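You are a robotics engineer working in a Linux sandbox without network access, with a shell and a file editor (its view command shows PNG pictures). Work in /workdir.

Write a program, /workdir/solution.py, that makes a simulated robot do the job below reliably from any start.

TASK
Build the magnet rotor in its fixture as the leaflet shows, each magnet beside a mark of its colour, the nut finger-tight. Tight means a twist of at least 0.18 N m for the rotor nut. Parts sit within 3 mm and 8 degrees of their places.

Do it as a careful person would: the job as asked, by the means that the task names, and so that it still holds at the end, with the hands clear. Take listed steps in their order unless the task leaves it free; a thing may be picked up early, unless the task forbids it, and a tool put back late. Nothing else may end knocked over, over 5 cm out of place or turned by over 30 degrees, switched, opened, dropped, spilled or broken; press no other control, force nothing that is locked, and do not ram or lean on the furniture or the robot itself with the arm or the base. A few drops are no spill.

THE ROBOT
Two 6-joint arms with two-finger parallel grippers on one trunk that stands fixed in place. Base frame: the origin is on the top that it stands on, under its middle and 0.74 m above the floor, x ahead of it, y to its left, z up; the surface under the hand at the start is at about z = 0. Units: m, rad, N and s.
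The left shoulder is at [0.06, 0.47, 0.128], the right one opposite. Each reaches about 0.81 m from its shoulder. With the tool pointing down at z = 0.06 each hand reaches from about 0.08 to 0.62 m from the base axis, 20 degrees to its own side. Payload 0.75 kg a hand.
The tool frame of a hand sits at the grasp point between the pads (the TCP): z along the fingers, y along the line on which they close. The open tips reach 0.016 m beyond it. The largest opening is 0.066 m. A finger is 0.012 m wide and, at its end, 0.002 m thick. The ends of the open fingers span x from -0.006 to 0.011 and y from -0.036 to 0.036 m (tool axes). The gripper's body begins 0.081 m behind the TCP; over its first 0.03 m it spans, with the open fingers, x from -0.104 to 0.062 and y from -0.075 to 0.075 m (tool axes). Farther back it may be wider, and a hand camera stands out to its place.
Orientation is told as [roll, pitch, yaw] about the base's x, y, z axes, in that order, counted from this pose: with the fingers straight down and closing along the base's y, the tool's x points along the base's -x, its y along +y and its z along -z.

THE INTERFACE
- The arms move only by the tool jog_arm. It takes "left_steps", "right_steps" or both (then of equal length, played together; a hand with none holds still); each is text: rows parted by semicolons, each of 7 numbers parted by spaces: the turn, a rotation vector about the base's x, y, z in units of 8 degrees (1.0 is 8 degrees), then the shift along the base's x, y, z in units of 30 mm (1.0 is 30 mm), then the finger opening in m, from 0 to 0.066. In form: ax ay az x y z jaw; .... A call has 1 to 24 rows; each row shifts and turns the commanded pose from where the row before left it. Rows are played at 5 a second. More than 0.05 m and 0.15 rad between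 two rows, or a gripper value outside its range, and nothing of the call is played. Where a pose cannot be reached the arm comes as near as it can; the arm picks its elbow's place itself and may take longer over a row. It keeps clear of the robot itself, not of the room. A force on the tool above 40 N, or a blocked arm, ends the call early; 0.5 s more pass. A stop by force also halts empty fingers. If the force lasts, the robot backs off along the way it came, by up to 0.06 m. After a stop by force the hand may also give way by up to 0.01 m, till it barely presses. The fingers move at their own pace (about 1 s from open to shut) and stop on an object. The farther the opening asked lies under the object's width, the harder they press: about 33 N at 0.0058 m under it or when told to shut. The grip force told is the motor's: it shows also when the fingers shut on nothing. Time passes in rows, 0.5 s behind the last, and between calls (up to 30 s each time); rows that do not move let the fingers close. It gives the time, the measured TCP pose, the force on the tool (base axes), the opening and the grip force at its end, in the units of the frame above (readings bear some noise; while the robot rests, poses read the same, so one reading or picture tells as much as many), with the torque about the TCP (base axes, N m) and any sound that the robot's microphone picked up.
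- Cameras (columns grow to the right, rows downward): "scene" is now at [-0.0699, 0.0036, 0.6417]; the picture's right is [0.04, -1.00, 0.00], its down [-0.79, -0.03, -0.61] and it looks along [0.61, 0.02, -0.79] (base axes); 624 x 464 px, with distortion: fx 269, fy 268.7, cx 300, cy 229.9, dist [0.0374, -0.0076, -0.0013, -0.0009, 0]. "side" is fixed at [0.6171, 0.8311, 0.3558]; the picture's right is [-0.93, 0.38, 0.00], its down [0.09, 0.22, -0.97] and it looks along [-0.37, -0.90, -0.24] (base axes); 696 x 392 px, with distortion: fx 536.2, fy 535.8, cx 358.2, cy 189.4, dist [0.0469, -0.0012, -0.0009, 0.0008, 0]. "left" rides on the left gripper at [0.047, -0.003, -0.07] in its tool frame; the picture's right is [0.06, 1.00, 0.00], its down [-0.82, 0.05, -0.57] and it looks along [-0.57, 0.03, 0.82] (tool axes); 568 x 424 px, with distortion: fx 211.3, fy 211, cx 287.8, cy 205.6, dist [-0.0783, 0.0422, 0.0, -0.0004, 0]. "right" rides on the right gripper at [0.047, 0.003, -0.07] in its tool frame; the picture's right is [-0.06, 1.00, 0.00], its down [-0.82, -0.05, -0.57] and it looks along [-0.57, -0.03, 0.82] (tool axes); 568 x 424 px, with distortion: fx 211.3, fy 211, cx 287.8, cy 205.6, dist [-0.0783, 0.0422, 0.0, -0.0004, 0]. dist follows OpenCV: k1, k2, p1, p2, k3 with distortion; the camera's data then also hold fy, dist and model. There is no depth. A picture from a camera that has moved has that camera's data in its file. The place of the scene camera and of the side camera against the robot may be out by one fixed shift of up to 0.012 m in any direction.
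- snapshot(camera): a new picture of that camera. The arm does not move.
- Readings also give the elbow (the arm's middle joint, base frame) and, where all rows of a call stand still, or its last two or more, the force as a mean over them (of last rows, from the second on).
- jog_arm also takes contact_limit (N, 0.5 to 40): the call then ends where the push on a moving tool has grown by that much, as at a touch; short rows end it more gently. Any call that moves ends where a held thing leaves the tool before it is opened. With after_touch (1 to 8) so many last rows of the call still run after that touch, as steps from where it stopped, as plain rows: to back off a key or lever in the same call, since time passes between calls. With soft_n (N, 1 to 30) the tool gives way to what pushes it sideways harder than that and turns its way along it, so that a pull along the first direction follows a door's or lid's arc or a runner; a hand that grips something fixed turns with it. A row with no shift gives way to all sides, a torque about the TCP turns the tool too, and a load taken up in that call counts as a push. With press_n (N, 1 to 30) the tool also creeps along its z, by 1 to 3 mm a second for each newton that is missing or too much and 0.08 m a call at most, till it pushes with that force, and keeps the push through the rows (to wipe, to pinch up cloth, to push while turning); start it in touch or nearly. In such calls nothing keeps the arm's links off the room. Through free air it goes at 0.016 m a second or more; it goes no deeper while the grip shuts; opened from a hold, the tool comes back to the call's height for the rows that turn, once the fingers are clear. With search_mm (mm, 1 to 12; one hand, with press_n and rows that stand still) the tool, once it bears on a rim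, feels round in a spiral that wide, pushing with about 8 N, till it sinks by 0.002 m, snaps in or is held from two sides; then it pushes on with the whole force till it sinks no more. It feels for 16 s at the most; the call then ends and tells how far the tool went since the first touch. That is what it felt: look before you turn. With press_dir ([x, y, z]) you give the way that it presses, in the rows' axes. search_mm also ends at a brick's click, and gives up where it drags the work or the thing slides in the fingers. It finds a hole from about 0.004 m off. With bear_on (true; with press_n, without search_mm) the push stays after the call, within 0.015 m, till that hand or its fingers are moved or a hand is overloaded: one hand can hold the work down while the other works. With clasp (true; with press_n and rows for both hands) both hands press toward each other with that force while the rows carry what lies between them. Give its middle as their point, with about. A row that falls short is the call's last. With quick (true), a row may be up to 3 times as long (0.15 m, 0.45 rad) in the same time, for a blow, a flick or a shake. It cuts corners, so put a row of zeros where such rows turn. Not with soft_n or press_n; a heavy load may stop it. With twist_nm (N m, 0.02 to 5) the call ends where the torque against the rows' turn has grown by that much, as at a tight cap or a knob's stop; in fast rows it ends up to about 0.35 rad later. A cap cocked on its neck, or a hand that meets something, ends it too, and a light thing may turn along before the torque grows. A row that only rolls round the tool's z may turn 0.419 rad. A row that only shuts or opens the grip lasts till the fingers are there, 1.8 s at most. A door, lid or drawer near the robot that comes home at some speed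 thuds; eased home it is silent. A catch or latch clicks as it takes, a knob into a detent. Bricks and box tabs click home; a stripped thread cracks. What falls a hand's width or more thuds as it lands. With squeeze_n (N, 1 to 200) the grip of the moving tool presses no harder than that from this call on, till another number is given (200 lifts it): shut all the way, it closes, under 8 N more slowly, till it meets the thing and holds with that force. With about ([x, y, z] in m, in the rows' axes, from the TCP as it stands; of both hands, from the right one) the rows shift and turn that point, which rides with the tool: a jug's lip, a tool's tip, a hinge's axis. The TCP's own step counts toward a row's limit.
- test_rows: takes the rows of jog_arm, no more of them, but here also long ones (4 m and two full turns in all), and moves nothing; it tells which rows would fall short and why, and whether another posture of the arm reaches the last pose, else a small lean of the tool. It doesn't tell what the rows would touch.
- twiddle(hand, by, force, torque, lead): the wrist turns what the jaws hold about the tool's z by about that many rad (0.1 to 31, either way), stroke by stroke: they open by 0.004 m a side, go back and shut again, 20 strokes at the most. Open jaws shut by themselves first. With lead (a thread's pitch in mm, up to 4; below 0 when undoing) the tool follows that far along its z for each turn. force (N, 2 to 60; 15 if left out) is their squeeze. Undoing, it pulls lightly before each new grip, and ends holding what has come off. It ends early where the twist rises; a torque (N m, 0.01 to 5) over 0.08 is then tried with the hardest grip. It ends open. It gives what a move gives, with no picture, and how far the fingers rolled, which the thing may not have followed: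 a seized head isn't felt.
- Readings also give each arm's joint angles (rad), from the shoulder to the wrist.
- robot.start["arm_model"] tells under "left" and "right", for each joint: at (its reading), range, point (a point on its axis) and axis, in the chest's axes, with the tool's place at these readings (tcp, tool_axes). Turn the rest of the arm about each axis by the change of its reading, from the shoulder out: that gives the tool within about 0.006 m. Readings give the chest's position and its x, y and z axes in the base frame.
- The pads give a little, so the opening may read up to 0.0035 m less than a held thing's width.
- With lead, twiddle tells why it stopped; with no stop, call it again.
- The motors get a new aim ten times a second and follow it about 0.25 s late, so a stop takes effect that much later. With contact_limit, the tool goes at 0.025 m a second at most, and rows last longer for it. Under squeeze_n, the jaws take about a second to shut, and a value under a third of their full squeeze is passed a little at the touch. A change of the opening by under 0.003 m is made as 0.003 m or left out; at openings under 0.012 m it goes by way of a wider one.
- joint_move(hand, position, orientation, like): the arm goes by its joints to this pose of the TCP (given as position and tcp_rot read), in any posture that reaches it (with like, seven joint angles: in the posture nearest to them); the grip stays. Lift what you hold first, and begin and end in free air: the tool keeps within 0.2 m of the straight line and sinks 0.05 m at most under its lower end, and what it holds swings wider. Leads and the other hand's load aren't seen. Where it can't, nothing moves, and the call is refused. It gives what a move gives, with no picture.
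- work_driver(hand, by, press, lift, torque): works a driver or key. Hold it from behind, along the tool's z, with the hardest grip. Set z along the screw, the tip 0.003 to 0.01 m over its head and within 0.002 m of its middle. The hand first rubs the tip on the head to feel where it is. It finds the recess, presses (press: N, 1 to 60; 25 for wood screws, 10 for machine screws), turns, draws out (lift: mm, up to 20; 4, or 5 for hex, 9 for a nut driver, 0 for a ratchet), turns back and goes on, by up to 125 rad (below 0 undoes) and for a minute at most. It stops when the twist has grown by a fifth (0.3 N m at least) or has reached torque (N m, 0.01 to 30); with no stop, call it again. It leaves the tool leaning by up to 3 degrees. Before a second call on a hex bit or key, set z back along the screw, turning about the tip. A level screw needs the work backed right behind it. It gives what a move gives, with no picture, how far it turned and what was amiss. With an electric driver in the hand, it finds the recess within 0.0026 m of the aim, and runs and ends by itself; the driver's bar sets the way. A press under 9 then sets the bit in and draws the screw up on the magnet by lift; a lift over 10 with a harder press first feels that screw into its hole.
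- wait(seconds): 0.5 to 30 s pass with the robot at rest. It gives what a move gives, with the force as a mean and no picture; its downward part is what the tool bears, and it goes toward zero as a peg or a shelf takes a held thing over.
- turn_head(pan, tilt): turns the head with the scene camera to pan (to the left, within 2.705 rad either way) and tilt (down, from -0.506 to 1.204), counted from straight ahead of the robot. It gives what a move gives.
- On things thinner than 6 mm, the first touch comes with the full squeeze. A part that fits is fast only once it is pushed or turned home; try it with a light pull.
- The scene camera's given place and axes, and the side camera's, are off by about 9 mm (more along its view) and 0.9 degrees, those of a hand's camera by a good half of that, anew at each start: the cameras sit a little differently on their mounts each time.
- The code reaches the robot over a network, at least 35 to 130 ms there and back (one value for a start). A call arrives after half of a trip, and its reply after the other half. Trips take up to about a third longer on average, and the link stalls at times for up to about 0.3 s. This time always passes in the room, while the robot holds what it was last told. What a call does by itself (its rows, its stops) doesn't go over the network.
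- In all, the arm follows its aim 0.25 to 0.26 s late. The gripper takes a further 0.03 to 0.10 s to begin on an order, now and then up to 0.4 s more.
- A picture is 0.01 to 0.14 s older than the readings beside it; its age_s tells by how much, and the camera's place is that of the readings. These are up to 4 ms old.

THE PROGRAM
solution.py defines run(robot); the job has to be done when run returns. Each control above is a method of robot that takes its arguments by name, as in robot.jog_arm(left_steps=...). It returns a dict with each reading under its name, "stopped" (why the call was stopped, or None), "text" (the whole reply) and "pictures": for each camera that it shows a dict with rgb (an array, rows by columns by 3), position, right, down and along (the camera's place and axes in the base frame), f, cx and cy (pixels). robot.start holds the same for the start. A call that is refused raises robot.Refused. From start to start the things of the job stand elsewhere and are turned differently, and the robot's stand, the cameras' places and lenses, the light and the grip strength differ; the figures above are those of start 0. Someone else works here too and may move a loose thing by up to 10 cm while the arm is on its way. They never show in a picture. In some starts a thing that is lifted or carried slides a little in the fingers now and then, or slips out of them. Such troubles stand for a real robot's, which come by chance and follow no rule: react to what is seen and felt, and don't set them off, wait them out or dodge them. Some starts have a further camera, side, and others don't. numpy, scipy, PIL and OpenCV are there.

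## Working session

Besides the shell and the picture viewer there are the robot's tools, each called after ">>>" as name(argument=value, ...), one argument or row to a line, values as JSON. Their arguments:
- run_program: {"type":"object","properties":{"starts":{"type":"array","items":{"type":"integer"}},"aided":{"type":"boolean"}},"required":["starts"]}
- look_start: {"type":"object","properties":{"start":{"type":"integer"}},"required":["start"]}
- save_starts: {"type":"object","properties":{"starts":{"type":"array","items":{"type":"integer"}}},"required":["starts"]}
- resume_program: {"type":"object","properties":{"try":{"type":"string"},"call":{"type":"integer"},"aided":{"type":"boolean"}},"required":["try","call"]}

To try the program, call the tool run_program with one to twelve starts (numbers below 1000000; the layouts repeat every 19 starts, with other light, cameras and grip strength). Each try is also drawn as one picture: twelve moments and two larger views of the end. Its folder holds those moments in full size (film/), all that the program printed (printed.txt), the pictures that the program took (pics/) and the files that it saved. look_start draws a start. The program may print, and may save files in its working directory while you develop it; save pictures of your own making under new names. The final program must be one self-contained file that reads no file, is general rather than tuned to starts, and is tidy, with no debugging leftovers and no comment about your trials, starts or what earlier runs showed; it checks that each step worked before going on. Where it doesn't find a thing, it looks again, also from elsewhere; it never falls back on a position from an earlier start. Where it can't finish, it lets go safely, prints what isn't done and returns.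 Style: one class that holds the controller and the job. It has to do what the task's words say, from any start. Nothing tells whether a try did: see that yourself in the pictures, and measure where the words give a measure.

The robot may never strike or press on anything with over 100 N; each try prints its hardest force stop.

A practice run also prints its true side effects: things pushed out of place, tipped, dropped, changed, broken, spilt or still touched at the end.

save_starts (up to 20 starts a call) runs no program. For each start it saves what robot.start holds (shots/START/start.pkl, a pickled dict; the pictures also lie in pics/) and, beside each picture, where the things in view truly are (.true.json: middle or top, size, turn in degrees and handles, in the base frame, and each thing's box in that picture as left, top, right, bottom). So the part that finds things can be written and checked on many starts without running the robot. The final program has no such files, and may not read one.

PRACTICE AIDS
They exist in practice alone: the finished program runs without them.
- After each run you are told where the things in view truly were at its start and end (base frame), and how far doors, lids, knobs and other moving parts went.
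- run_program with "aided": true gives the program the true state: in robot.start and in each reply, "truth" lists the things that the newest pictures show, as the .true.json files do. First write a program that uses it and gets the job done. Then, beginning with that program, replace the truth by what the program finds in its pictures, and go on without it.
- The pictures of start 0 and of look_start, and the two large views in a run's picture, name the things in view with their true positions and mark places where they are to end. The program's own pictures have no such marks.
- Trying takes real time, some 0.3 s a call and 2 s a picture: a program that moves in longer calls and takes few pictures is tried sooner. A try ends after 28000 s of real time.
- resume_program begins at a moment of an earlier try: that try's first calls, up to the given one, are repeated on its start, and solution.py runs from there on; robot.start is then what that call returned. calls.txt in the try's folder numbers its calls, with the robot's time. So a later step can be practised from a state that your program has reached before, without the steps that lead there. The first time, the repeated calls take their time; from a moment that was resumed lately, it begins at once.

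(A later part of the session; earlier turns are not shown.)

```bash
cd /workdir && ls && wc -l src/*.py
```

```text
b1.pkl
b1.py
b10.pkl
b10.py
b2.py
b3.py
b4.py
b5.pkl
b5.py
b6.pkl
b6.py
b7.py
b8.pkl
b8.py
b9.py
build.py
crop.py
d1.py
d10.py
d11.py
d12.py
d2.py
d3.py
d4.py
d5.py
d6.py
d7.py
d8.py
d9.py
devbase.py
devhook.py
dv.py
ed.py
geo.py
lint.py
log.txt
mont.py
pics
resume.py
runs
shots
sm.sh
solution.py
src
src_ctx6
src_old
start0
t1.py
t10.py
t11.py
t12.py
t13.py
t14.py
t15.py
t16.py
t17.py
t18.py
t19.py
t2.py
t20.py
t21.py
t22.py
t23.py
t24.py
t3.py
t4.py
t5.py
t6.py
t7.py
t8.py
t9.py
v
   81 src/a_geom.py
  205 src/b_vision.py
  311 src/c_models.py
   97 src/c_search.py
  257 src/d_arm.py
  673 src/e_job.py
 1624 total
```

```bash
cd /workdir && cat src/a_geom.py src/b_vision.py
```

```text
"""Builds the magnet rotor: shaft, core, red magnets, blue magnets, balance ring, nut."""
from functools import partial
from itertools import combinations, product
from types import SimpleNamespace

import cv2
import numpy as np
from scipy.ndimage import maximum_filter1d
from scipy.spatial.transform import Rotation

MM, DEG = 1e-3, np.pi / 180
X, Y, Z = np.eye(3)
DOWN = np.diag([-1.0, 1.0, -1.0])


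# ---------------------------------------------------------------- poses (4 x 4 matrices)

def pose(position=(0, 0, 0), axes=None):
    result = np.eye(4)
    result[:3, 3] = position
    if axes is not None:
        result[:3, :3] = axes
    return result


def turn(vector):
    return pose(axes=cv2.Rodrigues(np.asarray(vector, float))[0])


def twist(six):
    return pose(six[:3]) @ turn(six[3:])


def inverse(frame):
    return pose(-frame[:3, :3].T @ frame[:3, 3], frame[:3, :3].T)


def apply(frame, points):
    return np.asarray(points, float) @ frame[:3, :3].T + frame[:3, 3]


def gap(start, end):
    """Shift and rotation vector, in the outer axes, that take one pose to another."""
    return np.r_[end[:3, 3] - start[:3, 3], Rotation.from_matrix(end[:3, :3] @ start[:3, :3].T).as_rotvec()]


def norm(vector):
    return np.linalg.norm(vector, axis=-1)


def wrap(angle, period=2 * np.pi):
    return (angle + period / 2) % period - period / 2


def heading(vector):
    return np.arctan2(vector[1], vector[0])


def bearing(angle):
    return np.array([np.cos(angle), np.sin(angle), 0.0])


def swing(start, end):
    """The least rotation that takes one direction to another."""
    axis = np.cross(start, end)
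    return turn(axis / (norm(axis) + 1e-12) * np.arctan2(norm(axis), np.dot(start, end)))


def upright(frame):
    return pose(frame[:3, 3], swing(frame[:3, 2], Z)[:3, :3] @ frame[:3, :3])


def at_height(frame, height):
    return pose((height - frame[2, 3]) * Z) @ frame


def tool_pose(position, yaw, lean=0.0):
    """Fingers down with the camera behind; a lean tips the fingers forward, along the yaw."""
    return pose(position) @ turn(yaw * Z) @ turn(-lean * Y) @ pose(axes=DOWN)


# ---------------------------------------------------------------- pictures and edge fitting

GAMMA = 2.2


def to_view(picture):
    axes = Rotation.from_matrix(np.c_[picture["right"], picture["down"], picture["along"]]).as_matrix()
    image = np.asarray(picture["rgb"], np.float32)
    return SimpleNamespace(image=image, light=image ** GAMMA, pose=pose(picture["position"], axes),
                           focus=np.array([picture["f"], picture.get("fy", picture["f"])]),
                           middle=np.array([picture["cx"], picture["cy"]]),
                           lens=np.array(picture.get("dist", np.zeros(5)), float), hidden=None)


def project(view, points):
    local = apply(inverse(view.pose), points)
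    x, y = (np.clip(local[..., i] / np.maximum(local[..., 2], 1e-3), -2.2, 2.2) for i in (0, 1))
    r = x * x + y * y
    k1, k2, p1, p2, k3 = view.lens
    scale = 1 + r * (k1 + r * (k2 + r * k3))
    bent = [x * scale + 2 * p1 * x * y + p2 * (r + 2 * x * x), y * scale + p1 * (r + 2 * y * y) + 2 * p2 * x * y]
    return np.stack(bent, -1) * view.focus + view.middle


def sample(image, pixels):
    grid = pixels.astype(np.float32).reshape(-1, pixels.shape[-2], 2)
    values = cv2.remap(image, grid[..., 0], grid[..., 1], cv2.INTER_LINEAR, borderMode=cv2.BORDER_REPLICATE)
    return values.reshape(pixels.shape[:-1] + image.shape[2:])


def in_sight(view, pixels):
    size = np.array(view.image.shape[1::-1])
    inside = ((pixels > 2) & (pixels < size - 3)).all(-1)
    if view.hidden is not None:
        column, row = np.moveaxis(np.clip(pixels, 0, size - 1).astype(int), -1, 0)
        inside &= view.hidden[row, column] == 0
    return inside


def hide(view, *solids):
    """The same view with the convex hulls of some point sets marked as covered."""
    hidden = np.zeros(view.image.shape[:2], np.uint8) if view.hidden is None else view.hidden.copy()
    for points in solids:
        hull = cv2.convexHull(np.round(project(view, points)).astype(np.int32))
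        cv2.fillConvexPoly(hidden, hull, 1)
        cv2.polylines(hidden, [hull], True, 1, 4)
    return SimpleNamespace(**{**vars(view), "hidden": hidden})


def outline_pixels(view, frame, edges):
    """Where edge points fall in the picture, with the outward normal and the tangent there."""
    pixels = project(view, apply(frame, edges[:, :3]))
    along = project(view, apply(frame, edges[:, :3] + 1e-4 * edges[:, 3:6])) - pixels
    along /= norm(along)[:, None] + 1e-12
    return pixels, np.c_[-along[:, 1], along[:, 0]], along


def trace(view, frame, edges, reach):
    """The picture's edge next to each model point, within reach pixels, of the colour step it asks for."""
    pixels, out, along = outline_pixels(view, frame, edges)
    steps = np.arange(-reach - 2, reach + 2.1, 0.5)
    strip = (pixels[:, None, None] + steps[:, None, None] * out[:, None, None]
             + np.array([-1.5, -0.5, 0.5, 1.5])[:, None] * along[:, None, None])
    profile = sample(view.light, strip).mean(2)
    level = (profile.mean((1, 2), keepdims=True) + 20 ** GAMMA) ** (1 - 1 / GAMMA)
    change = (profile[:, 5:-1] - profile[:, 1:-5]) / (GAMMA * level)
    slope = np.where(edges[:, 6:].any(1)[:, None], (change * edges[:, None, 6:]).sum(-1), 0.4 * norm(change))
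    steps, middle = steps[4:-4], slope[:, 1:-1]
    peaks = (middle >= slope[:, 2:]) & (middle > slope[:, :-2]) & (middle > 3)
    merit = peaks * np.sqrt(np.abs(middle)) * np.exp(-0.5 * (steps / reach) ** 2)
    best, rows = merit.argmax(1), np.arange(len(edges))
    before, at, after = (slope[rows, best + i] for i in range(3))
    offset = steps[best] + 0.25 * (before - after) / np.minimum(before - 2 * at + after, -1e-6) * (merit.max(1) > 0)
    visible = in_sight(view, pixels)
    return pixels + offset[:, None] * out, out, visible & (merit.max(1) > 0), visible


def fit(view, model, guess, doubt, reaches=(4, 3, 2, 1.5)):
    """Pose of a model from its edges. doubt: how far the guess may be out along and about its own axes.

    Returns the pose and the share of the visible edge points that agree with it."""
    six, doubt = np.zeros(6), np.asarray(doubt, float)
    for reach in reaches:
        edges = model(apply(inverse(guess @ twist(six)), view.pose[:3, 3]))
        found, out, good, visible = trace(view, guess @ twist(six), edges, reach)
        if good.sum() < 8:
            return guess, 0.0

        def misses(values):
            return ((project(view, apply(guess @ twist(values), edges[good, :3])) - found[good]) * out[good]).sum(1)

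        slopes = np.array([(misses(six + 1e-5 * unit) - misses(six)) / 1e-5 for unit in np.eye(6)]).T
        for _ in range(5):
            miss = misses(six)
            weight = 1 / (1 + (miss / (reach / 4)) ** 2) / max(0.8, reach / 2) ** 2
            six -= np.linalg.solve(slopes.T @ (slopes * weight[:, None]) + np.diag(doubt ** -2),
                                   slopes.T @ (weight * miss) + six / doubt ** 2)
    agree = np.sum(np.abs(misses(six)) < 0.8)
    return guess @ twist(six), agree / max(visible.sum(), 0.3 * len(edges))


def support(view, frame, model):
    """How much of a model's colour steps the picture shows at this very pose."""
    edges = model(apply(inverse(frame), view.pose[:3, 3]))
    if not len(edges):
        return 0.0
    pixels, out, _ = outline_pixels(view, frame, edges)
    left, right = sample(view.image, np.stack([pixels - 1.2 * out, pixels + 1.2 * out]))
    return np.clip(((right - left) * edges[:, 6:]).sum(1), -8, 12) @ in_sight(view, pixels)


def best_turn(sightings, model, period=2 * np.pi):
    """The turn about a thing's own axis that its pictures support best, and the lead over any other."""
    angles = np.arange(0, period, 2 * DEG)
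    scores = np.array([sum(support(view, frame @ turn(angle * Z), model) for view, frame in sightings)
                       for angle in angles])
    scores = (2 * scores + np.roll(scores, 1) + np.roll(scores, -1)) / 4
    best = angles[scores.argmax()]
    return best, scores.max() - scores[np.abs(wrap(angles - best, period)) > 20 * DEG].max()


def slide(view, model, guess, span):
    """Shifts a guess across the line of sight, by up to span pixels, to where its edges fit best."""
    edges = model(apply(inverse(guess), view.pose[:3, 3]))
    pixels, out, _ = outline_pixels(view, guess, edges)
    smooth = cv2.GaussianBlur(view.image, (0, 0), 1.3)
    slopes = np.stack([cv2.Sobel(smooth, -1, *order) / 8 for order in ((1, 0), (0, 1))], -1)
    if view.hidden is not None:
        slopes[view.hidden > 0] = 0
    slopes = np.pad(slopes, ((2 * span, 2 * span), (2 * span, 2 * span), (0, 0), (0, 0)))
    votes = np.zeros((2 * span + 1, 2 * span + 1))
    for (column, row), normal, colour in zip(np.round(pixels).astype(int) + span, out, edges[:, 6:]):
        patch = slopes[max(row, 0):row + 2 * span + 1, max(column, 0):column + 2 * span + 1]
        if min(row, column) >= 0 and patch.shape[:2] == votes.shape:
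            across = patch @ normal
            step = across @ colour if colour.any() else 0.3 * norm(across)
            votes += np.clip(step, -2, 5) - np.minimum(0.15 * norm(patch @ [normal[1], -normal[0]]), 2.5)
    row, column = np.unravel_index(votes.argmax(), votes.shape)
    centre = apply(guess, edges[:, :3].mean(0))
    sight = centre - view.pose[:3, 3]
    across = np.linalg.svd(sight[None])[2][1:]
    per_metre = (project(view, centre + 1e-4 * across) - project(view, centre)) / 1e-4
    return pose(np.linalg.solve(per_metre.T, [column - span, row - span]) @ across) @ guess


def locate(view, model, guess, span):
    """The pose of a model that shows within span pixels of a guess, and the quality of that fit.

    The guess may be out by a shift, by a turn of the camera, or by a tilt."""
    def starts():
        eye, slid = view.pose[:3, 3], slide(view, model, guess, span)
        yield from (slid, guess, pose(eye) @ swing(guess[:3, 3] - eye, slid[:3, 3] - eye) @ pose(-eye) @ guess)
        if best[1] < 0.7:
            yield from (slide(view, model, guess @ turn(3 * DEG * axis), span) for axis in (X, Y, -X, -Y))

    best = guess, 0.0
    for start in starts():
        rough, _ = fit(view, model, start, [0.015] * 3 + [0.05] * 3, (8, 5, 3))
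        seen, quality = fit(view, model, rough, [0.01] * 3 + [0.03] * 3)
        if quality > best[1] + 0.03:
            best = seen, quality
        if best[1] > 0.85:
            break
    return best


# Edge models are rows of point, tangent and the colour step from the tangent's left to its right.
ANY = (0.0, 0.0, 0.0)
TO_TABLE = (-1.0, 1.0, 0.0)
TO_BRIGHT = (0.2, 0.2, 0.2)
TO_DARK = (-0.2, -0.2, -0.2)
FROM_BRASS = (-0.9, 0.5, 0.3)
FROM_YELLOW = (-0.25, -0.25, 0.5)
FROM_COLOUR = {"red": (-0.5, 0.25, 0.25), "blue": (0.4, 0.1, -0.5)}


def line(start, end, count, step, trim=0.12):
    start, end = np.array(start, float), np.array(end, float)
    share = np.linspace(trim, 1 - trim, count)[:, None]
    return np.c_[start + share * (end - start), np.tile(np.r_[(end - start) / norm(end - start), step], (count, 1))]


def arc(radius, height, count, step, first=0.0, last=2 * np.pi):
    angle = first + (last - first) * (np.arange(count) + 0.5) / count
    cos, sin = np.cos(angle), np.sin(angle)
    return np.c_[radius * cos, radius * sin, np.full(count, height), -sin, cos, 0 * cos, np.tile(step, (count, 1))]


def oblong(x0, x1, half, height, counts, step, trim=0.15):
    corners = [(x0, -half, height), (x1, -half, height), (x1, half, height), (x0, half, height)]
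    return np.vstack([line(corners[i], corners[(i + 1) % 4], counts[i % 2], step, trim) for i in range(4)])


def flanks(eye, radius, low, high, count, step):
    """The two lines along which an upright cylinder is seen to end."""
    spread = np.arccos(min(radius / max(norm(eye[:2]), 1e-6), 1.0))
    right, left = (radius * bearing(heading(eye) + side * spread) for side in (1, -1))
    return np.vstack([line(right + low * Z, right + high * Z, count, step),
                      line(left + high * Z, left + low * Z, count, step)])


def moved(frame, edges):
    return np.c_[apply(frame, edges[:, :3]), edges[:, 3:6] @ frame[:3, :3].T, edges[:, 6:]]
```

```bash
cd /workdir && cat src/c_models.py src/c_search.py
```

```text
# ---------------------------------------------------------------- the things of the job
# Each has its origin in the middle of its foot. Keys and keyways point along -x.

PLATE_TOP, BOSS_TOP, COLLAR_TOP, SHAFT_TOP = 0.010, 0.038, 0.047, 0.120
CORE_HEIGHT, RING_HEIGHT, NUT_HEIGHT = 0.040, 0.009, 0.011
MAGNET = np.array([0.018, 0.005, 0.040])
SLOT_RADIUS, TRAY_TOP, POCKET, STAND_TOP, TIPS = 0.021, 0.006, 0.016, 0.045, 0.0157


def plate_edges(eye, half_x, half_y, rim):
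    sides = []
    for k, (out, along) in enumerate([(half_x, half_y), (half_y, half_x)] * 2):
        height = 0.001 if eye @ bearing(k * np.pi / 2) > out else rim
        side = line((out, -along, height), (out, along, height), 18, TO_TABLE, 0.08)
        sides.append(moved(turn(k * np.pi / 2 * Z), side))
    return np.vstack(sides)


def base_edges(eye):
    return np.vstack([plate_edges(eye, 0.05, 0.06, 0.0086),
                      oblong(-0.0429, -0.033, 0.0279, PLATE_TOP, (3, 16), FROM_YELLOW)])


def fixture_edges(eye):
    top = BOSS_TOP - 0.0003
    flat = line((0.022, -0.0125, top), (0.022, 0.0125, top), 8, TO_DARK)
    return np.vstack([base_edges(eye), arc(0.00713, top, 16, TO_BRIGHT, -2.4, 2.4),
                      oblong(-0.0217, -0.0118, 0.0017, top, (4, 1), FROM_YELLOW, 0.25)]
                     + [moved(turn(k * np.pi / 3 * Z), flat) for k in range(6)])


def rim_edges(eye, radius, height):
    """The upper rim of a brass disc, but for the stretch where its side shows."""
    skip = np.arccos(min(radius / max(norm(eye[:2]), 1e-6), 1.0))
    return arc(radius, height, 44, FROM_BRASS, heading(eye) + skip, heading(eye) + 2 * np.pi - skip)


def pilot_edges(eye):
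    near = heading(eye)
    return np.vstack([arc(0.00454, SHAFT_TOP, 14, ANY), arc(0.00605, 0.1185, 8, ANY, near - 1.2, near + 1.2),
                      flanks(eye, 0.00605, 0.110, 0.118, 4, ANY)])


def shaft_edges(eye):
    near, rim = heading(eye), rim_edges(eye, 0.028, COLLAR_TOP)
    return np.vstack([rim[rim[:, :3] @ bearing(near) > -0.026], pilot_edges(eye),
                      arc(0.0278, COLLAR_TOP, 8, ANY, near - 0.7, near + 0.7),
                      flanks(eye, 0.00705, 0.096, 0.107, 5, ANY)])


def key_turn(sightings):
    """The turn of the shaft at which pictures show the dark end of its key, and whether they do show it.

    If not, the turn is that of the side which they face least."""
    angles = np.arange(0, 360, 2) * DEG
    heights = np.array([[79.5, 81, 82.5], [71.5, 73, 74.5], [86.5, 87.5, 88.5]]) * MM
    points = -0.008 * np.c_[np.cos(angles), np.sin(angles), 0 * angles] + heights[..., None, None] * Z
    darkness, facing, nearness = np.zeros((3, len(angles)))
    for view, shaft in sightings:
        aside = wrap(angles - heading(-apply(inverse(shaft), view.pose[:3, 3])))
        end, below, above = np.log(sample(view.image, project(view, apply(shaft, points)))[..., 0] + 10).mean(1)
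        weight = np.maximum(1 - np.abs(aside) / (55 * DEG), 0)
        darkness += weight * (0.4 * below + 0.6 * above - end)
        facing += weight
        nearness += np.cos(aside)
    darkness = darkness / (facing + 0.15)
    darkness = sum(np.roll(darkness, step) * (9 - abs(step)) for step in range(-8, 9)) / 81
    best = darkness.argmax()
    shown = darkness[best] > 0.13 and facing[best] > 0.35
    return angles[best if shown else nearness.argmin()], shown


def slot_colour(slot):
    return "red" if slot % 2 else "blue"


def core_rims(eye):
    return np.vstack([arc(0.029, CORE_HEIGHT, 48, ANY), arc(0.0083, CORE_HEIGHT, 16, TO_BRIGHT),
                      arc(0.0186, CORE_HEIGHT, 24, TO_DARK), arc(0.0243, CORE_HEIGHT, 24, TO_BRIGHT)])


def core_edges(eye, filled=()):
    parts = [arc(0.029, CORE_HEIGHT, 48, ANY), arc(0.00815, CORE_HEIGHT, 16, TO_BRIGHT, -2.4, 2.4)]
    for slot in range(6):
        mark = oblong(0.0126, 0.0169, 0.0046, CORE_HEIGHT, (2, 3), FROM_COLOUR[slot_colour(slot)], 0.25)
        mouth = oblong(0.0182, 0.0238, 0.0093, CORE_HEIGHT, (3, 7), TO_BRIGHT)
        parts.append(moved(turn(slot * np.pi / 3 * Z), mark if slot in filled else np.vstack([mark, mouth])))
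    return np.vstack(parts)


def keyway_edges(eye):
    return np.vstack([line((-0.0082, y, CORE_HEIGHT), (-0.0109, y, CORE_HEIGHT), 4, TO_BRIGHT if y > 0 else TO_DARK)
                      for y in (0.0027, -0.0027)]
                     + [line((-0.0109, 0.0027, CORE_HEIGHT), (-0.0109, -0.0027, CORE_HEIGHT), 6, TO_BRIGHT),
                        arc(0.00815, CORE_HEIGHT, 6, TO_DARK, np.pi - 0.25, np.pi + 0.25)])


def ring_edges(eye):
    near = heading(eye)
    return np.vstack([rim_edges(eye, 0.028, RING_HEIGHT), arc(0.0278, RING_HEIGHT, 8, ANY, near - 0.7, near + 0.7),
                      arc(0.0084, RING_HEIGHT, 16, ANY)])


def nut_edges(eye):
    far = heading(-eye)
    return np.vstack([arc(0.01144, NUT_HEIGHT, 36, ANY), arc(0.00844, NUT_HEIGHT, 12, ANY, far - 1.9, far + 1.9),
                      arc(0.00703, 0.0095, 24, ANY), arc(0.00703, 0.0016, 8, ANY, far - 0.8, far + 0.8)])


def hexagon_turn(view, nut):
    """The least turn that puts the nut's corners, which show grey beside its top, on its x axis."""
    rings = np.array([arc(radius, 0.0104, 72, ANY)[:, :3] for radius in (0.0124, 0.0128)])
    pixels = project(view, apply(nut, rings))
    red, green, blue = np.moveaxis(np.log(sample(view.image, pixels) + 10), -1, 0)
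    grey, seen = red + blue - 2 * green + 0.15 * green, in_sight(view, pixels)
    return np.angle(np.sum(seen * (grey - np.median(grey)) * np.exp(6j * np.arctan2(rings[..., 1], rings[..., 0])))) / 6


def magnet_edges(eye, colour, covered=0.0):
    """The outline of a magnet with rounded edges, above the height to which a pocket covers it."""
    rounding, middle = 0.0007, MAGNET * Z / 2
    inner, sides = MAGNET / 2 - rounding, [np.zeros((0, 9))]
    for along, size in zip(np.eye(3), MAGNET):
        for signs in ((1, 1), (1, -1), (-1, 1), (-1, -1)):
            quadrant = signs[0] * np.roll(along, 1) + signs[1] * np.roll(along, 2)
            for way in (along, -along):
                normal = np.cross(way, eye - middle - quadrant * inner)
                if (normal * quadrant >= 0).all():
                    spot = middle + quadrant * inner + rounding * normal / norm(normal)
                    sides.append(line(spot - way * inner, spot + way * inner, 5 + int(size / 0.004),
                                      FROM_COLOUR[colour], 0.08))
    edges = np.vstack(sides)
    return edges[edges[:, 2] >= covered]


def tint(rgb, colour):
    """How strongly pixels have a magnet's colour: above 0.3 on magnets, below 0.2 on all else but the marks."""
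    red, green, blue = np.moveaxis(np.log(rgb + 10), -1, 0)
    return red - np.maximum(green, blue) if colour == "red" else blue - np.maximum(green, red)


def slid_magnet(view, magnet, colour):
    """Where a magnet has slid and swivelled to between the fingers, and how well the picture bears that out.

    The hand's camera sees it edge on: its foot, then a bright side, then a dull top."""
    eye = apply(inverse(magnet), view.pose[:3, 3])
    near = np.sign(eye[0])

    def angle(x, z):
        return np.arctan2(near * (eye[0] - x), eye[2] - z)

    def shows(step):
        return np.tanh(3 * maximum_filter1d(step, 11))

    x, z = (np.interp(np.arange(0, 3, 0.005), range(4), way) * MM
            for way in (near * np.array([32, 9, 9, -28]), [0, 0, 40, 40]))
    steps = np.arange(angle(x[0], z[0]), angle(x[-1], z[-1]), 0.001)
    x, z = (np.interp(steps, angle(x, z), way) for way in (x, z))
    path = np.array([np.c_[x, np.full(len(x), y), z] for y in (-MM, 0, MM)])
    rgb = sample(view.image, project(view, apply(magnet, path))).mean(0)
    strength, light = tint(rgb, colour), np.log(rgb.max(1) + 10)
    no_side, no_top = np.cumsum(strength < np.array([[0.15], [-0.02]]), 1) / 20
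    gain, dimming = np.roll(strength, -6) - np.roll(strength, 6), np.roll(light, 6) - np.roll(light, -6)

    shift, drop, tilt = np.meshgrid(np.arange(-5, 5.1, 0.5) * MM, np.arange(-9, 9.1, 0.5) * MM, np.arange(-45, 46) * DEG)
    corners = [(shift + across * np.cos(tilt) + up * np.sin(tilt), 0.035 - drop + up * np.cos(tilt) - across * np.sin(tilt))
               for across, up in MM * np.array([(8.7 * near, -34.7), (8.7 * near, 4.7), (-8.7 * near, 4.7)])]
    foot, crease, end = (np.clip((angle(*corner) - steps[0]) * 1000, 9, len(steps) - 9).astype(int) for corner in corners)
    foot = np.minimum(foot, crease)
    scores = (shows(gain)[foot - 7] + shows(dimming)[crease + 6] + shows(-gain)[end - 4]
              - np.abs(no_side[crease - 4] - no_side[foot + 4]) - np.abs(no_top[end - 8] - no_top[crease]))
    change = norm(np.stack([shift / 0.002, drop / 0.005, tilt / 0.3], -1))
    best = np.unravel_index((scores - 0.25 * change).argmax(), scores.shape)
    return magnet @ pose([shift[best], 0, 0.035 - drop[best]]) @ turn(tilt[best] * Y) @ pose(-0.035 * Z), scores[best] / 3


def magnet_height(view, seat, colour):
    """How far a magnet stands out of its slot, or None where the slot shows no such magnet."""
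    heights = np.arange(0, 0.05, 0.002)
    ends = MM * np.array([[(end + x, y, 40) for x in (-1, 0, 1) for y in (-1, 0, 1)] for end in (-6, 6)])
    rgb = sample(view.image, project(view, apply(seat, ends + heights[:, None, None, None] * Z)))
    shown = tint(np.median(rgb, 2), colour).min(1) > 0.25
    return heights[shown.argmin()] - 0.008 if shown[0] else None


def fit_on_shaft(view, rotor, name):
    """The pose of a round part at whatever height it sits on the rotor's axis, or None where it does not show."""
    item, keyed = PARTS[name], name in ("shaft", "core")
    if name != "shaft":
        view = hide(view, apply(rotor, drum(0.006, 0.126, 0.13)))
    doubt = [0.0005, 0.0005, 0.002] + ([0.025, 0.025, 0.04] if keyed else [0.01] * 3)
    seen, quality = max((fit(view, item.edges, rotor @ pose(height * Z), doubt, (6,) * keyed + (3, 2, 1.5))
                         for height in item.seat + np.arange(0, item.mouth + 0.002, 0.002)), key=lambda result: result[1])
    if name == "nut":
        pixels = project(view, apply(seen, arc(0.01, NUT_HEIGHT, 36, ANY)[:, :3]))
        red, _, blue = np.log(np.median(sample(view.image, pixels), 0) + 10)
        seen, quality = seen @ turn(hexagon_turn(view, seen) * Z), quality * (red - blue < 0.24)
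    return seen if quality > 0.45 else None


def tray_edges(eye):
    return plate_edges(eye, 0.0475, 0.066, 0.005)


def rotor_edges(eye, built, spared=()):
    """The fixture and the round outlines of the parts that are built in, as far as these or others do not hide them."""
    edges = fixture_edges(eye)
    if "shaft" in built:
        edges = np.vstack([edges, moved(pose(PLATE_TOP * Z), pilot_edges(eye))])
    if "ring" in built:
        edges = np.vstack([edges, rim_edges(eye, 0.028, PARTS["ring"].seat + RING_HEIGHT)])
    elif "core" in built:
        edges = np.vstack([edges, arc(0.029, PARTS["core"].seat + CORE_HEIGHT, 48, ANY)])
    for name in {*built, *spared} - set(COLOURS):
        for solid in PARTS[name].solids:
            for height in PARTS[name].seat + np.linspace(solid[0, 2], solid[-1, 2], 5):
                share = (height - edges[:, 2:3]) / (eye[2] - edges[:, 2:3])
                crossing = norm(edges[:, :2] + share * (eye[:2] - edges[:, :2]))
                edges = edges[(share[:, 0] < 0.03) | (crossing > norm(solid[0, :2]) + 0.001) | (edges[:, 2] > 0.104)]
    return edges


def finger_edges(opening):
    """Outline of the finger ends, in the tool's frame, as the hand's camera sees it."""
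    sides = []
    for side in (1, -1):
        corners = MM * np.array([[12.8, 10.4, -5], [8.75, 1.5, 15.6], [8.75, -0.2, 15.6],
                                 [-1.3, -0.2, 15.7], [-14.4, 3.5, -20]])
        corners = (corners + opening / 2 * Y) * [1, side, 1]
        for first, count in ((0, 14), (2, 8), (3, 14)):
            sides.append(line(*corners[first:first + 2][::side], count, TO_BRIGHT))
    return np.vstack(sides)


def finger_solids(opening):
    """Corner points of the two fingers, in the tool's frame."""
    layers = [(-1.3, 8.8, 0, 2, 15.7), (-8, 12.5, 1.7, 10.4, -5), (-22, 18, 5, 22, -50)]
    corners = MM * np.array([(x, y, z) for *xs, inner, outer, z in layers for x in xs for y in (inner, outer)])
    return [(corners + opening / 2 * Y) * [1, side, 1] for side in (1, -1)]


def drum(radius, low, high):
    return np.vstack([arc(radius, height, 16, ANY)[:, :3] for height in (low, high)])


def slab(x0, x1, half, height):
    xs, ys = np.linspace(x0, x1, 2 + int((x1 - x0) / 0.015)), np.linspace(-half, half, 2 + int(half / 0.0075))
    return np.array([(x, y, height) for x in xs for y in ys])


def hand_points(opening):
    """Points on the outside of a hand, in the tool's frame."""
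    fingers = [(15.7, -2, 9, 2), (5, -7, 11, 6), (-5, -12, 13, 11), (-28, -17, 17, 17), (-50, -22, 22, 22)]
    body = [(-62, -30, 30, 80), (-62, 30, 68, 28), (-78, -110, -30, 34), (-111, -110, 68, 45), (-170, -55, 55, 50)]
    return np.vstack([slab(x0 * MM, x1 * MM, opening / 2 + out * MM, z * MM) for z, x0, x1, out in fingers]
                     + [slab(x0 * MM, x1 * MM, half * MM, z * MM) for z, x0, x1, half in body])


def part(edges, solids, grips, turns, **sizes):
    """grips: the hand's yaws on it. turns: its yaws that fit the rotor. tips: where the finger ends hold it.
    seat: height of its foot in the rotor. mouth and stop: how far over the seat it starts to fit and is let go.
    aim: how closely it must meet the mouth. doubts: how well a picture tells its height and tilt."""
    return SimpleNamespace(edges=edges, solids=solids, height=max(solid[:, 2].max() for solid in solids),
                           radius=max(norm(solid[:, :2]).max() for solid in solids),
                           grips=np.array(grips) * DEG, turns=np.array(turns) * DEG, **sizes)


COLOURS = ("red", "blue")
ALL_ROUND = range(-160, 181, 20)
PARTS = {
    "shaft": part(shaft_edges, [drum(0.028, 0.041, 0.048), drum(0.011, 0, SHAFT_TOP)],
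                  ALL_ROUND, [0], width=0.016, tips=0.070,
                  seat=0.010, mouth=0.028, stop=-0.002, aim=0.0006, doubts=(0.003, 0.3 * DEG)),
    "core": part(core_edges, [drum(0.029, 0, CORE_HEIGHT)], ALL_ROUND, [0], width=0.058, tips=0.020,
                 seat=0.058, mouth=0.072, stop=-0.002, aim=0.0015, doubts=(0.0005, 0.2 * DEG)),
    "ring": part(ring_edges, [drum(0.028, 0, RING_HEIGHT)], ALL_ROUND, ALL_ROUND, width=0.056, tips=0.002,
                 seat=0.098, mouth=0.032, stop=-0.002, aim=0.0015, doubts=(0.003, 1.5 * DEG)),
    "nut": part(nut_edges, [drum(0.014, 0, NUT_HEIGHT)], range(-120, 181, 60), ALL_ROUND, width=0.024, tips=0.002,
                seat=0.107, mouth=0.023, stop=0.008, aim=0.001, doubts=(0.005, 4 * DEG)),
    **{colour: part(partial(magnet_edges, colour=colour),
                    [np.array(list(product((-0.5, 0.5), (-0.5, 0.5), (0, 1)))) * MAGNET], [0, 180], [0, 180],
                    width=0.005, tips=0.031, seat=0.058, mouth=0.040, stop=0.024, aim=0.0006,
                    doubts=(0.01, 4 * DEG)) for colour in COLOURS},
}
TIGHT = 0.28  # N m as read, which includes the wrist's own friction
KEY_PLAY = 5 * DEG  # to either side, as the wrist reads it
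STEPS = ([("shaft", None), ("core", None)] + [(slot_colour(slot), slot) for slot in (1, 3, 5, 0, 2, 4)]
         + [("ring", None), ("nut", None)])


def tray_pockets(colour):
    return [np.array([0.026 if colour == "blue" else -0.026, y, TRAY_TOP]) for y in (0.044, 0.0, -0.044)]


def in_slot(slot):
    """A magnet's pose in the core."""
    return np.eye(4) if slot is None else turn(slot * np.pi / 3 * Z) @ pose(SLOT_RADIUS * X) @ turn(np.pi / 2 * Z)


def approach_opening(item):
    return min(item.width + 0.018, OPEN)


def release_opening(width):
    """Beside a magnet in the core there is little room for the fingers."""
    return min(width + (0.006 if width < 0.01 else 0.018), OPEN)


def grip_pose(item, yaw, lean):
    """The tool's pose on a part, with the middle of the finger ends near the part's axis."""
    return tool_pose((item.tips + 0.005 * abs(np.sin(lean))) * Z, yaw, lean) @ pose([-0.002, 0, -TIPS])


# ---------------------------------------------------------------- coarse search over the whole table

CELL = 0.002
CELLS = np.stack(np.meshgrid(np.arange(-0.2, 0.76, CELL), np.arange(-0.56, 0.56, CELL), [0.0], indexing="ij"), -1)[:, :, 0]


def plan(view, height):
    """The picture laid out on a level plane, as maps from 0 to 1 of what each cell looks like."""
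    pixels = project(view, CELLS + height * Z)
    seen = in_sight(view, pixels) & (apply(inverse(view.pose), CELLS + height * Z)[..., 2] > 0.05)
    red, green, blue = np.moveaxis(np.log(sample(view.image, pixels) + 12), -1, 0)
    table = seen & (green - red > 0.12) & (green > blue - 0.05)
    if table.sum() < 500:
        table = seen | ~seen
    warm, light = red - green - np.median((red - green)[table]), green - np.median(green[table])
    yellow = (red + green) / 2 - blue - np.median(((red + green) / 2 - blue)[table])
    maps = dict(thing=(warm - 0.05) / 0.13, light=light / 2 + 0.5, yellow=(yellow - 0.05) / 0.25,
                glare=(red - 5.35) / 0.15, red=(red - green - 0.25) / 0.25, blue=(blue - green - 0.15) / 0.2)
    return SimpleNamespace(**{name: (np.clip(cells, 0, 1) * seen).astype(np.float32) for name, cells in maps.items()})


def band(cells, inner, outer):
    """For each cell, the mean of a map between two distances from it."""
    steps = np.arange(-int(outer / CELL), int(outer / CELL) + 1) * CELL
    distance = np.hypot(steps[:, None], steps)
    kernel = ((distance >= inner) & (distance <= outer)).astype(np.float32)
    return cv2.filter2D(cells, -1, kernel / kernel.sum())


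def patch(cells, half_x, half_y, x=0.0, y=0.0):
    """For each cell, the mean of a map over an oblong at some offset from it."""
    means = cv2.blur(cells, (2 * round(half_y / CELL) + 1, 2 * round(half_x / CELL) + 1))
    return np.roll(means, (-round(x / CELL), -round(y / CELL)), (0, 1))


def likeness(view, name):
    """For each cell, how much the picture looks as if the named thing stood there."""
    if name == "fixture":
        top = plan(view, PLATE_TOP)
        ends = np.minimum(*(patch(top.thing * (1 - top.light), 0.025, 0.008, 0, side * 0.048) for side in (1, -1)))
        label = patch(top.yellow * top.thing, 0.003, 0.024, -0.038) - patch(top.yellow, 0.003, 0.024, -0.026)
        return np.minimum(2 * ends, 1) * (label + 0.3) * (1.1 - band(top.thing, 0.08, 0.09))
    if name == "tray":
        top = plan(view, 0.036)
        return np.minimum(patch(top.red, 0.01, 0.05, -0.026), patch(top.blue, 0.01, 0.05, 0.026)) * 4
    if name in COLOURS:
        return band(getattr(plan(view, 0.025), name), 0, 0.006)
    if name == "stand":
        foot, top = plan(view, 0.005), plan(view, STAND_TOP)
        hole = band(top.light, 0.011, 0.016) - band(top.light, 0, 0.005)
        return (patch(foot.thing * np.minimum(2.2 * foot.light, 1), 0.028, 0.028) - band(foot.thing, 0.05, 0.06)
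                - band(foot.yellow, 0, 0.028) + 2 * np.minimum(hole, 0.3))
    if name == "nut":
        top = plan(view, NUT_HEIGHT)
        hole = band(top.light, 0.008, 0.011) - band(top.light, 0, 0.004)
        return (band(top.thing, 0.007, 0.012) - 1.5 * band(top.thing, 0.017, 0.023) - band(top.yellow, 0, 0.012)
                + 2 * np.minimum(hole, 0.3) - 0.2)
    top = plan(view, {"shaft": COLLAR_TOP, "core": CORE_HEIGHT, "ring": RING_HEIGHT}[name])
    body, brass = np.maximum(top.thing, top.blue), top.thing * np.maximum(top.yellow, top.glare)
    disc = band(body, 0.012, 0.027) - band(body, 0.032, 0.038)
    if name == "core":
        slots = band(top.light, 0.025, 0.028) + band(top.light, 0.011, 0.016) - 2 * band(top.light, 0.019, 0.023)
        hole = band(top.light, 0.011, 0.016) - band(top.light, 0, 0.005)
        return disc - band(brass, 0.018, 0.024) + np.minimum(2 * slots, 0.2) + np.minimum(2 * hole, 0.2) - 0.2
    disc = (disc + band(brass, 0.013, 0.026) - band(brass, 0.031, 0.036)) / 2
    if name == "ring":
        return disc * (0.7 + 0.3 * np.minimum(6 * (band(top.light, 0.012, 0.018) - band(top.light, 0, 0.005)), 1))
    thread = plan(view, 0.105)
    return disc * (0.7 + 0.3 * band(thread.thing * (1 - np.maximum(thread.yellow, thread.glare)), 0, 0.005))


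def leaflet_distance(view):
    """For each cell, how far it lies from the stretch of table that the standing leaflet covers."""
    top = plan(view, 0.0)
    paper = (cv2.blur(top.thing * (top.light > 0.42) * (CELLS[..., 0] > 0.2), (5, 5)) > 0.5).astype(np.uint8)
    paper = cv2.morphologyEx(paper, cv2.MORPH_OPEN, np.ones((7, 7), np.uint8))
    outlines = cv2.findContours(paper, cv2.RETR_EXTERNAL, cv2.CHAIN_APPROX_SIMPLE)[0]
    large = [outline for outline in outlines if cv2.contourArea(outline) * CELL ** 2 > 0.012]
    paper = cv2.drawContours(np.zeros_like(paper), large, -1, 1, cv2.FILLED)
    paper = cv2.morphologyEx(paper, cv2.MORPH_OPEN, cv2.getStructuringElement(cv2.MORPH_ELLIPSE, (35, 35)))
    return np.minimum(cv2.distanceTransform(1 - paper, cv2.DIST_L2, 5) * CELL - 0.008, 1.0)


def cell_of(points):
    index = np.clip(np.round((points - CELLS[0, 0])[..., :2] / CELL), 0, np.array(CELLS.shape[:2]) - 1)
    return tuple(np.moveaxis(index.astype(int), -1, 0))


def peaks(scores, count, least):
    """The best places on a map of scores, each with its score."""
    scores, places = scores.copy(), []
    while len(places) < count and scores.max() > least:
        places.append((CELLS[np.unravel_index(scores.argmax(), scores.shape)], scores.max()))
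        scores[norm(CELLS - places[-1][0]) < 0.03] = 0
    return places
```

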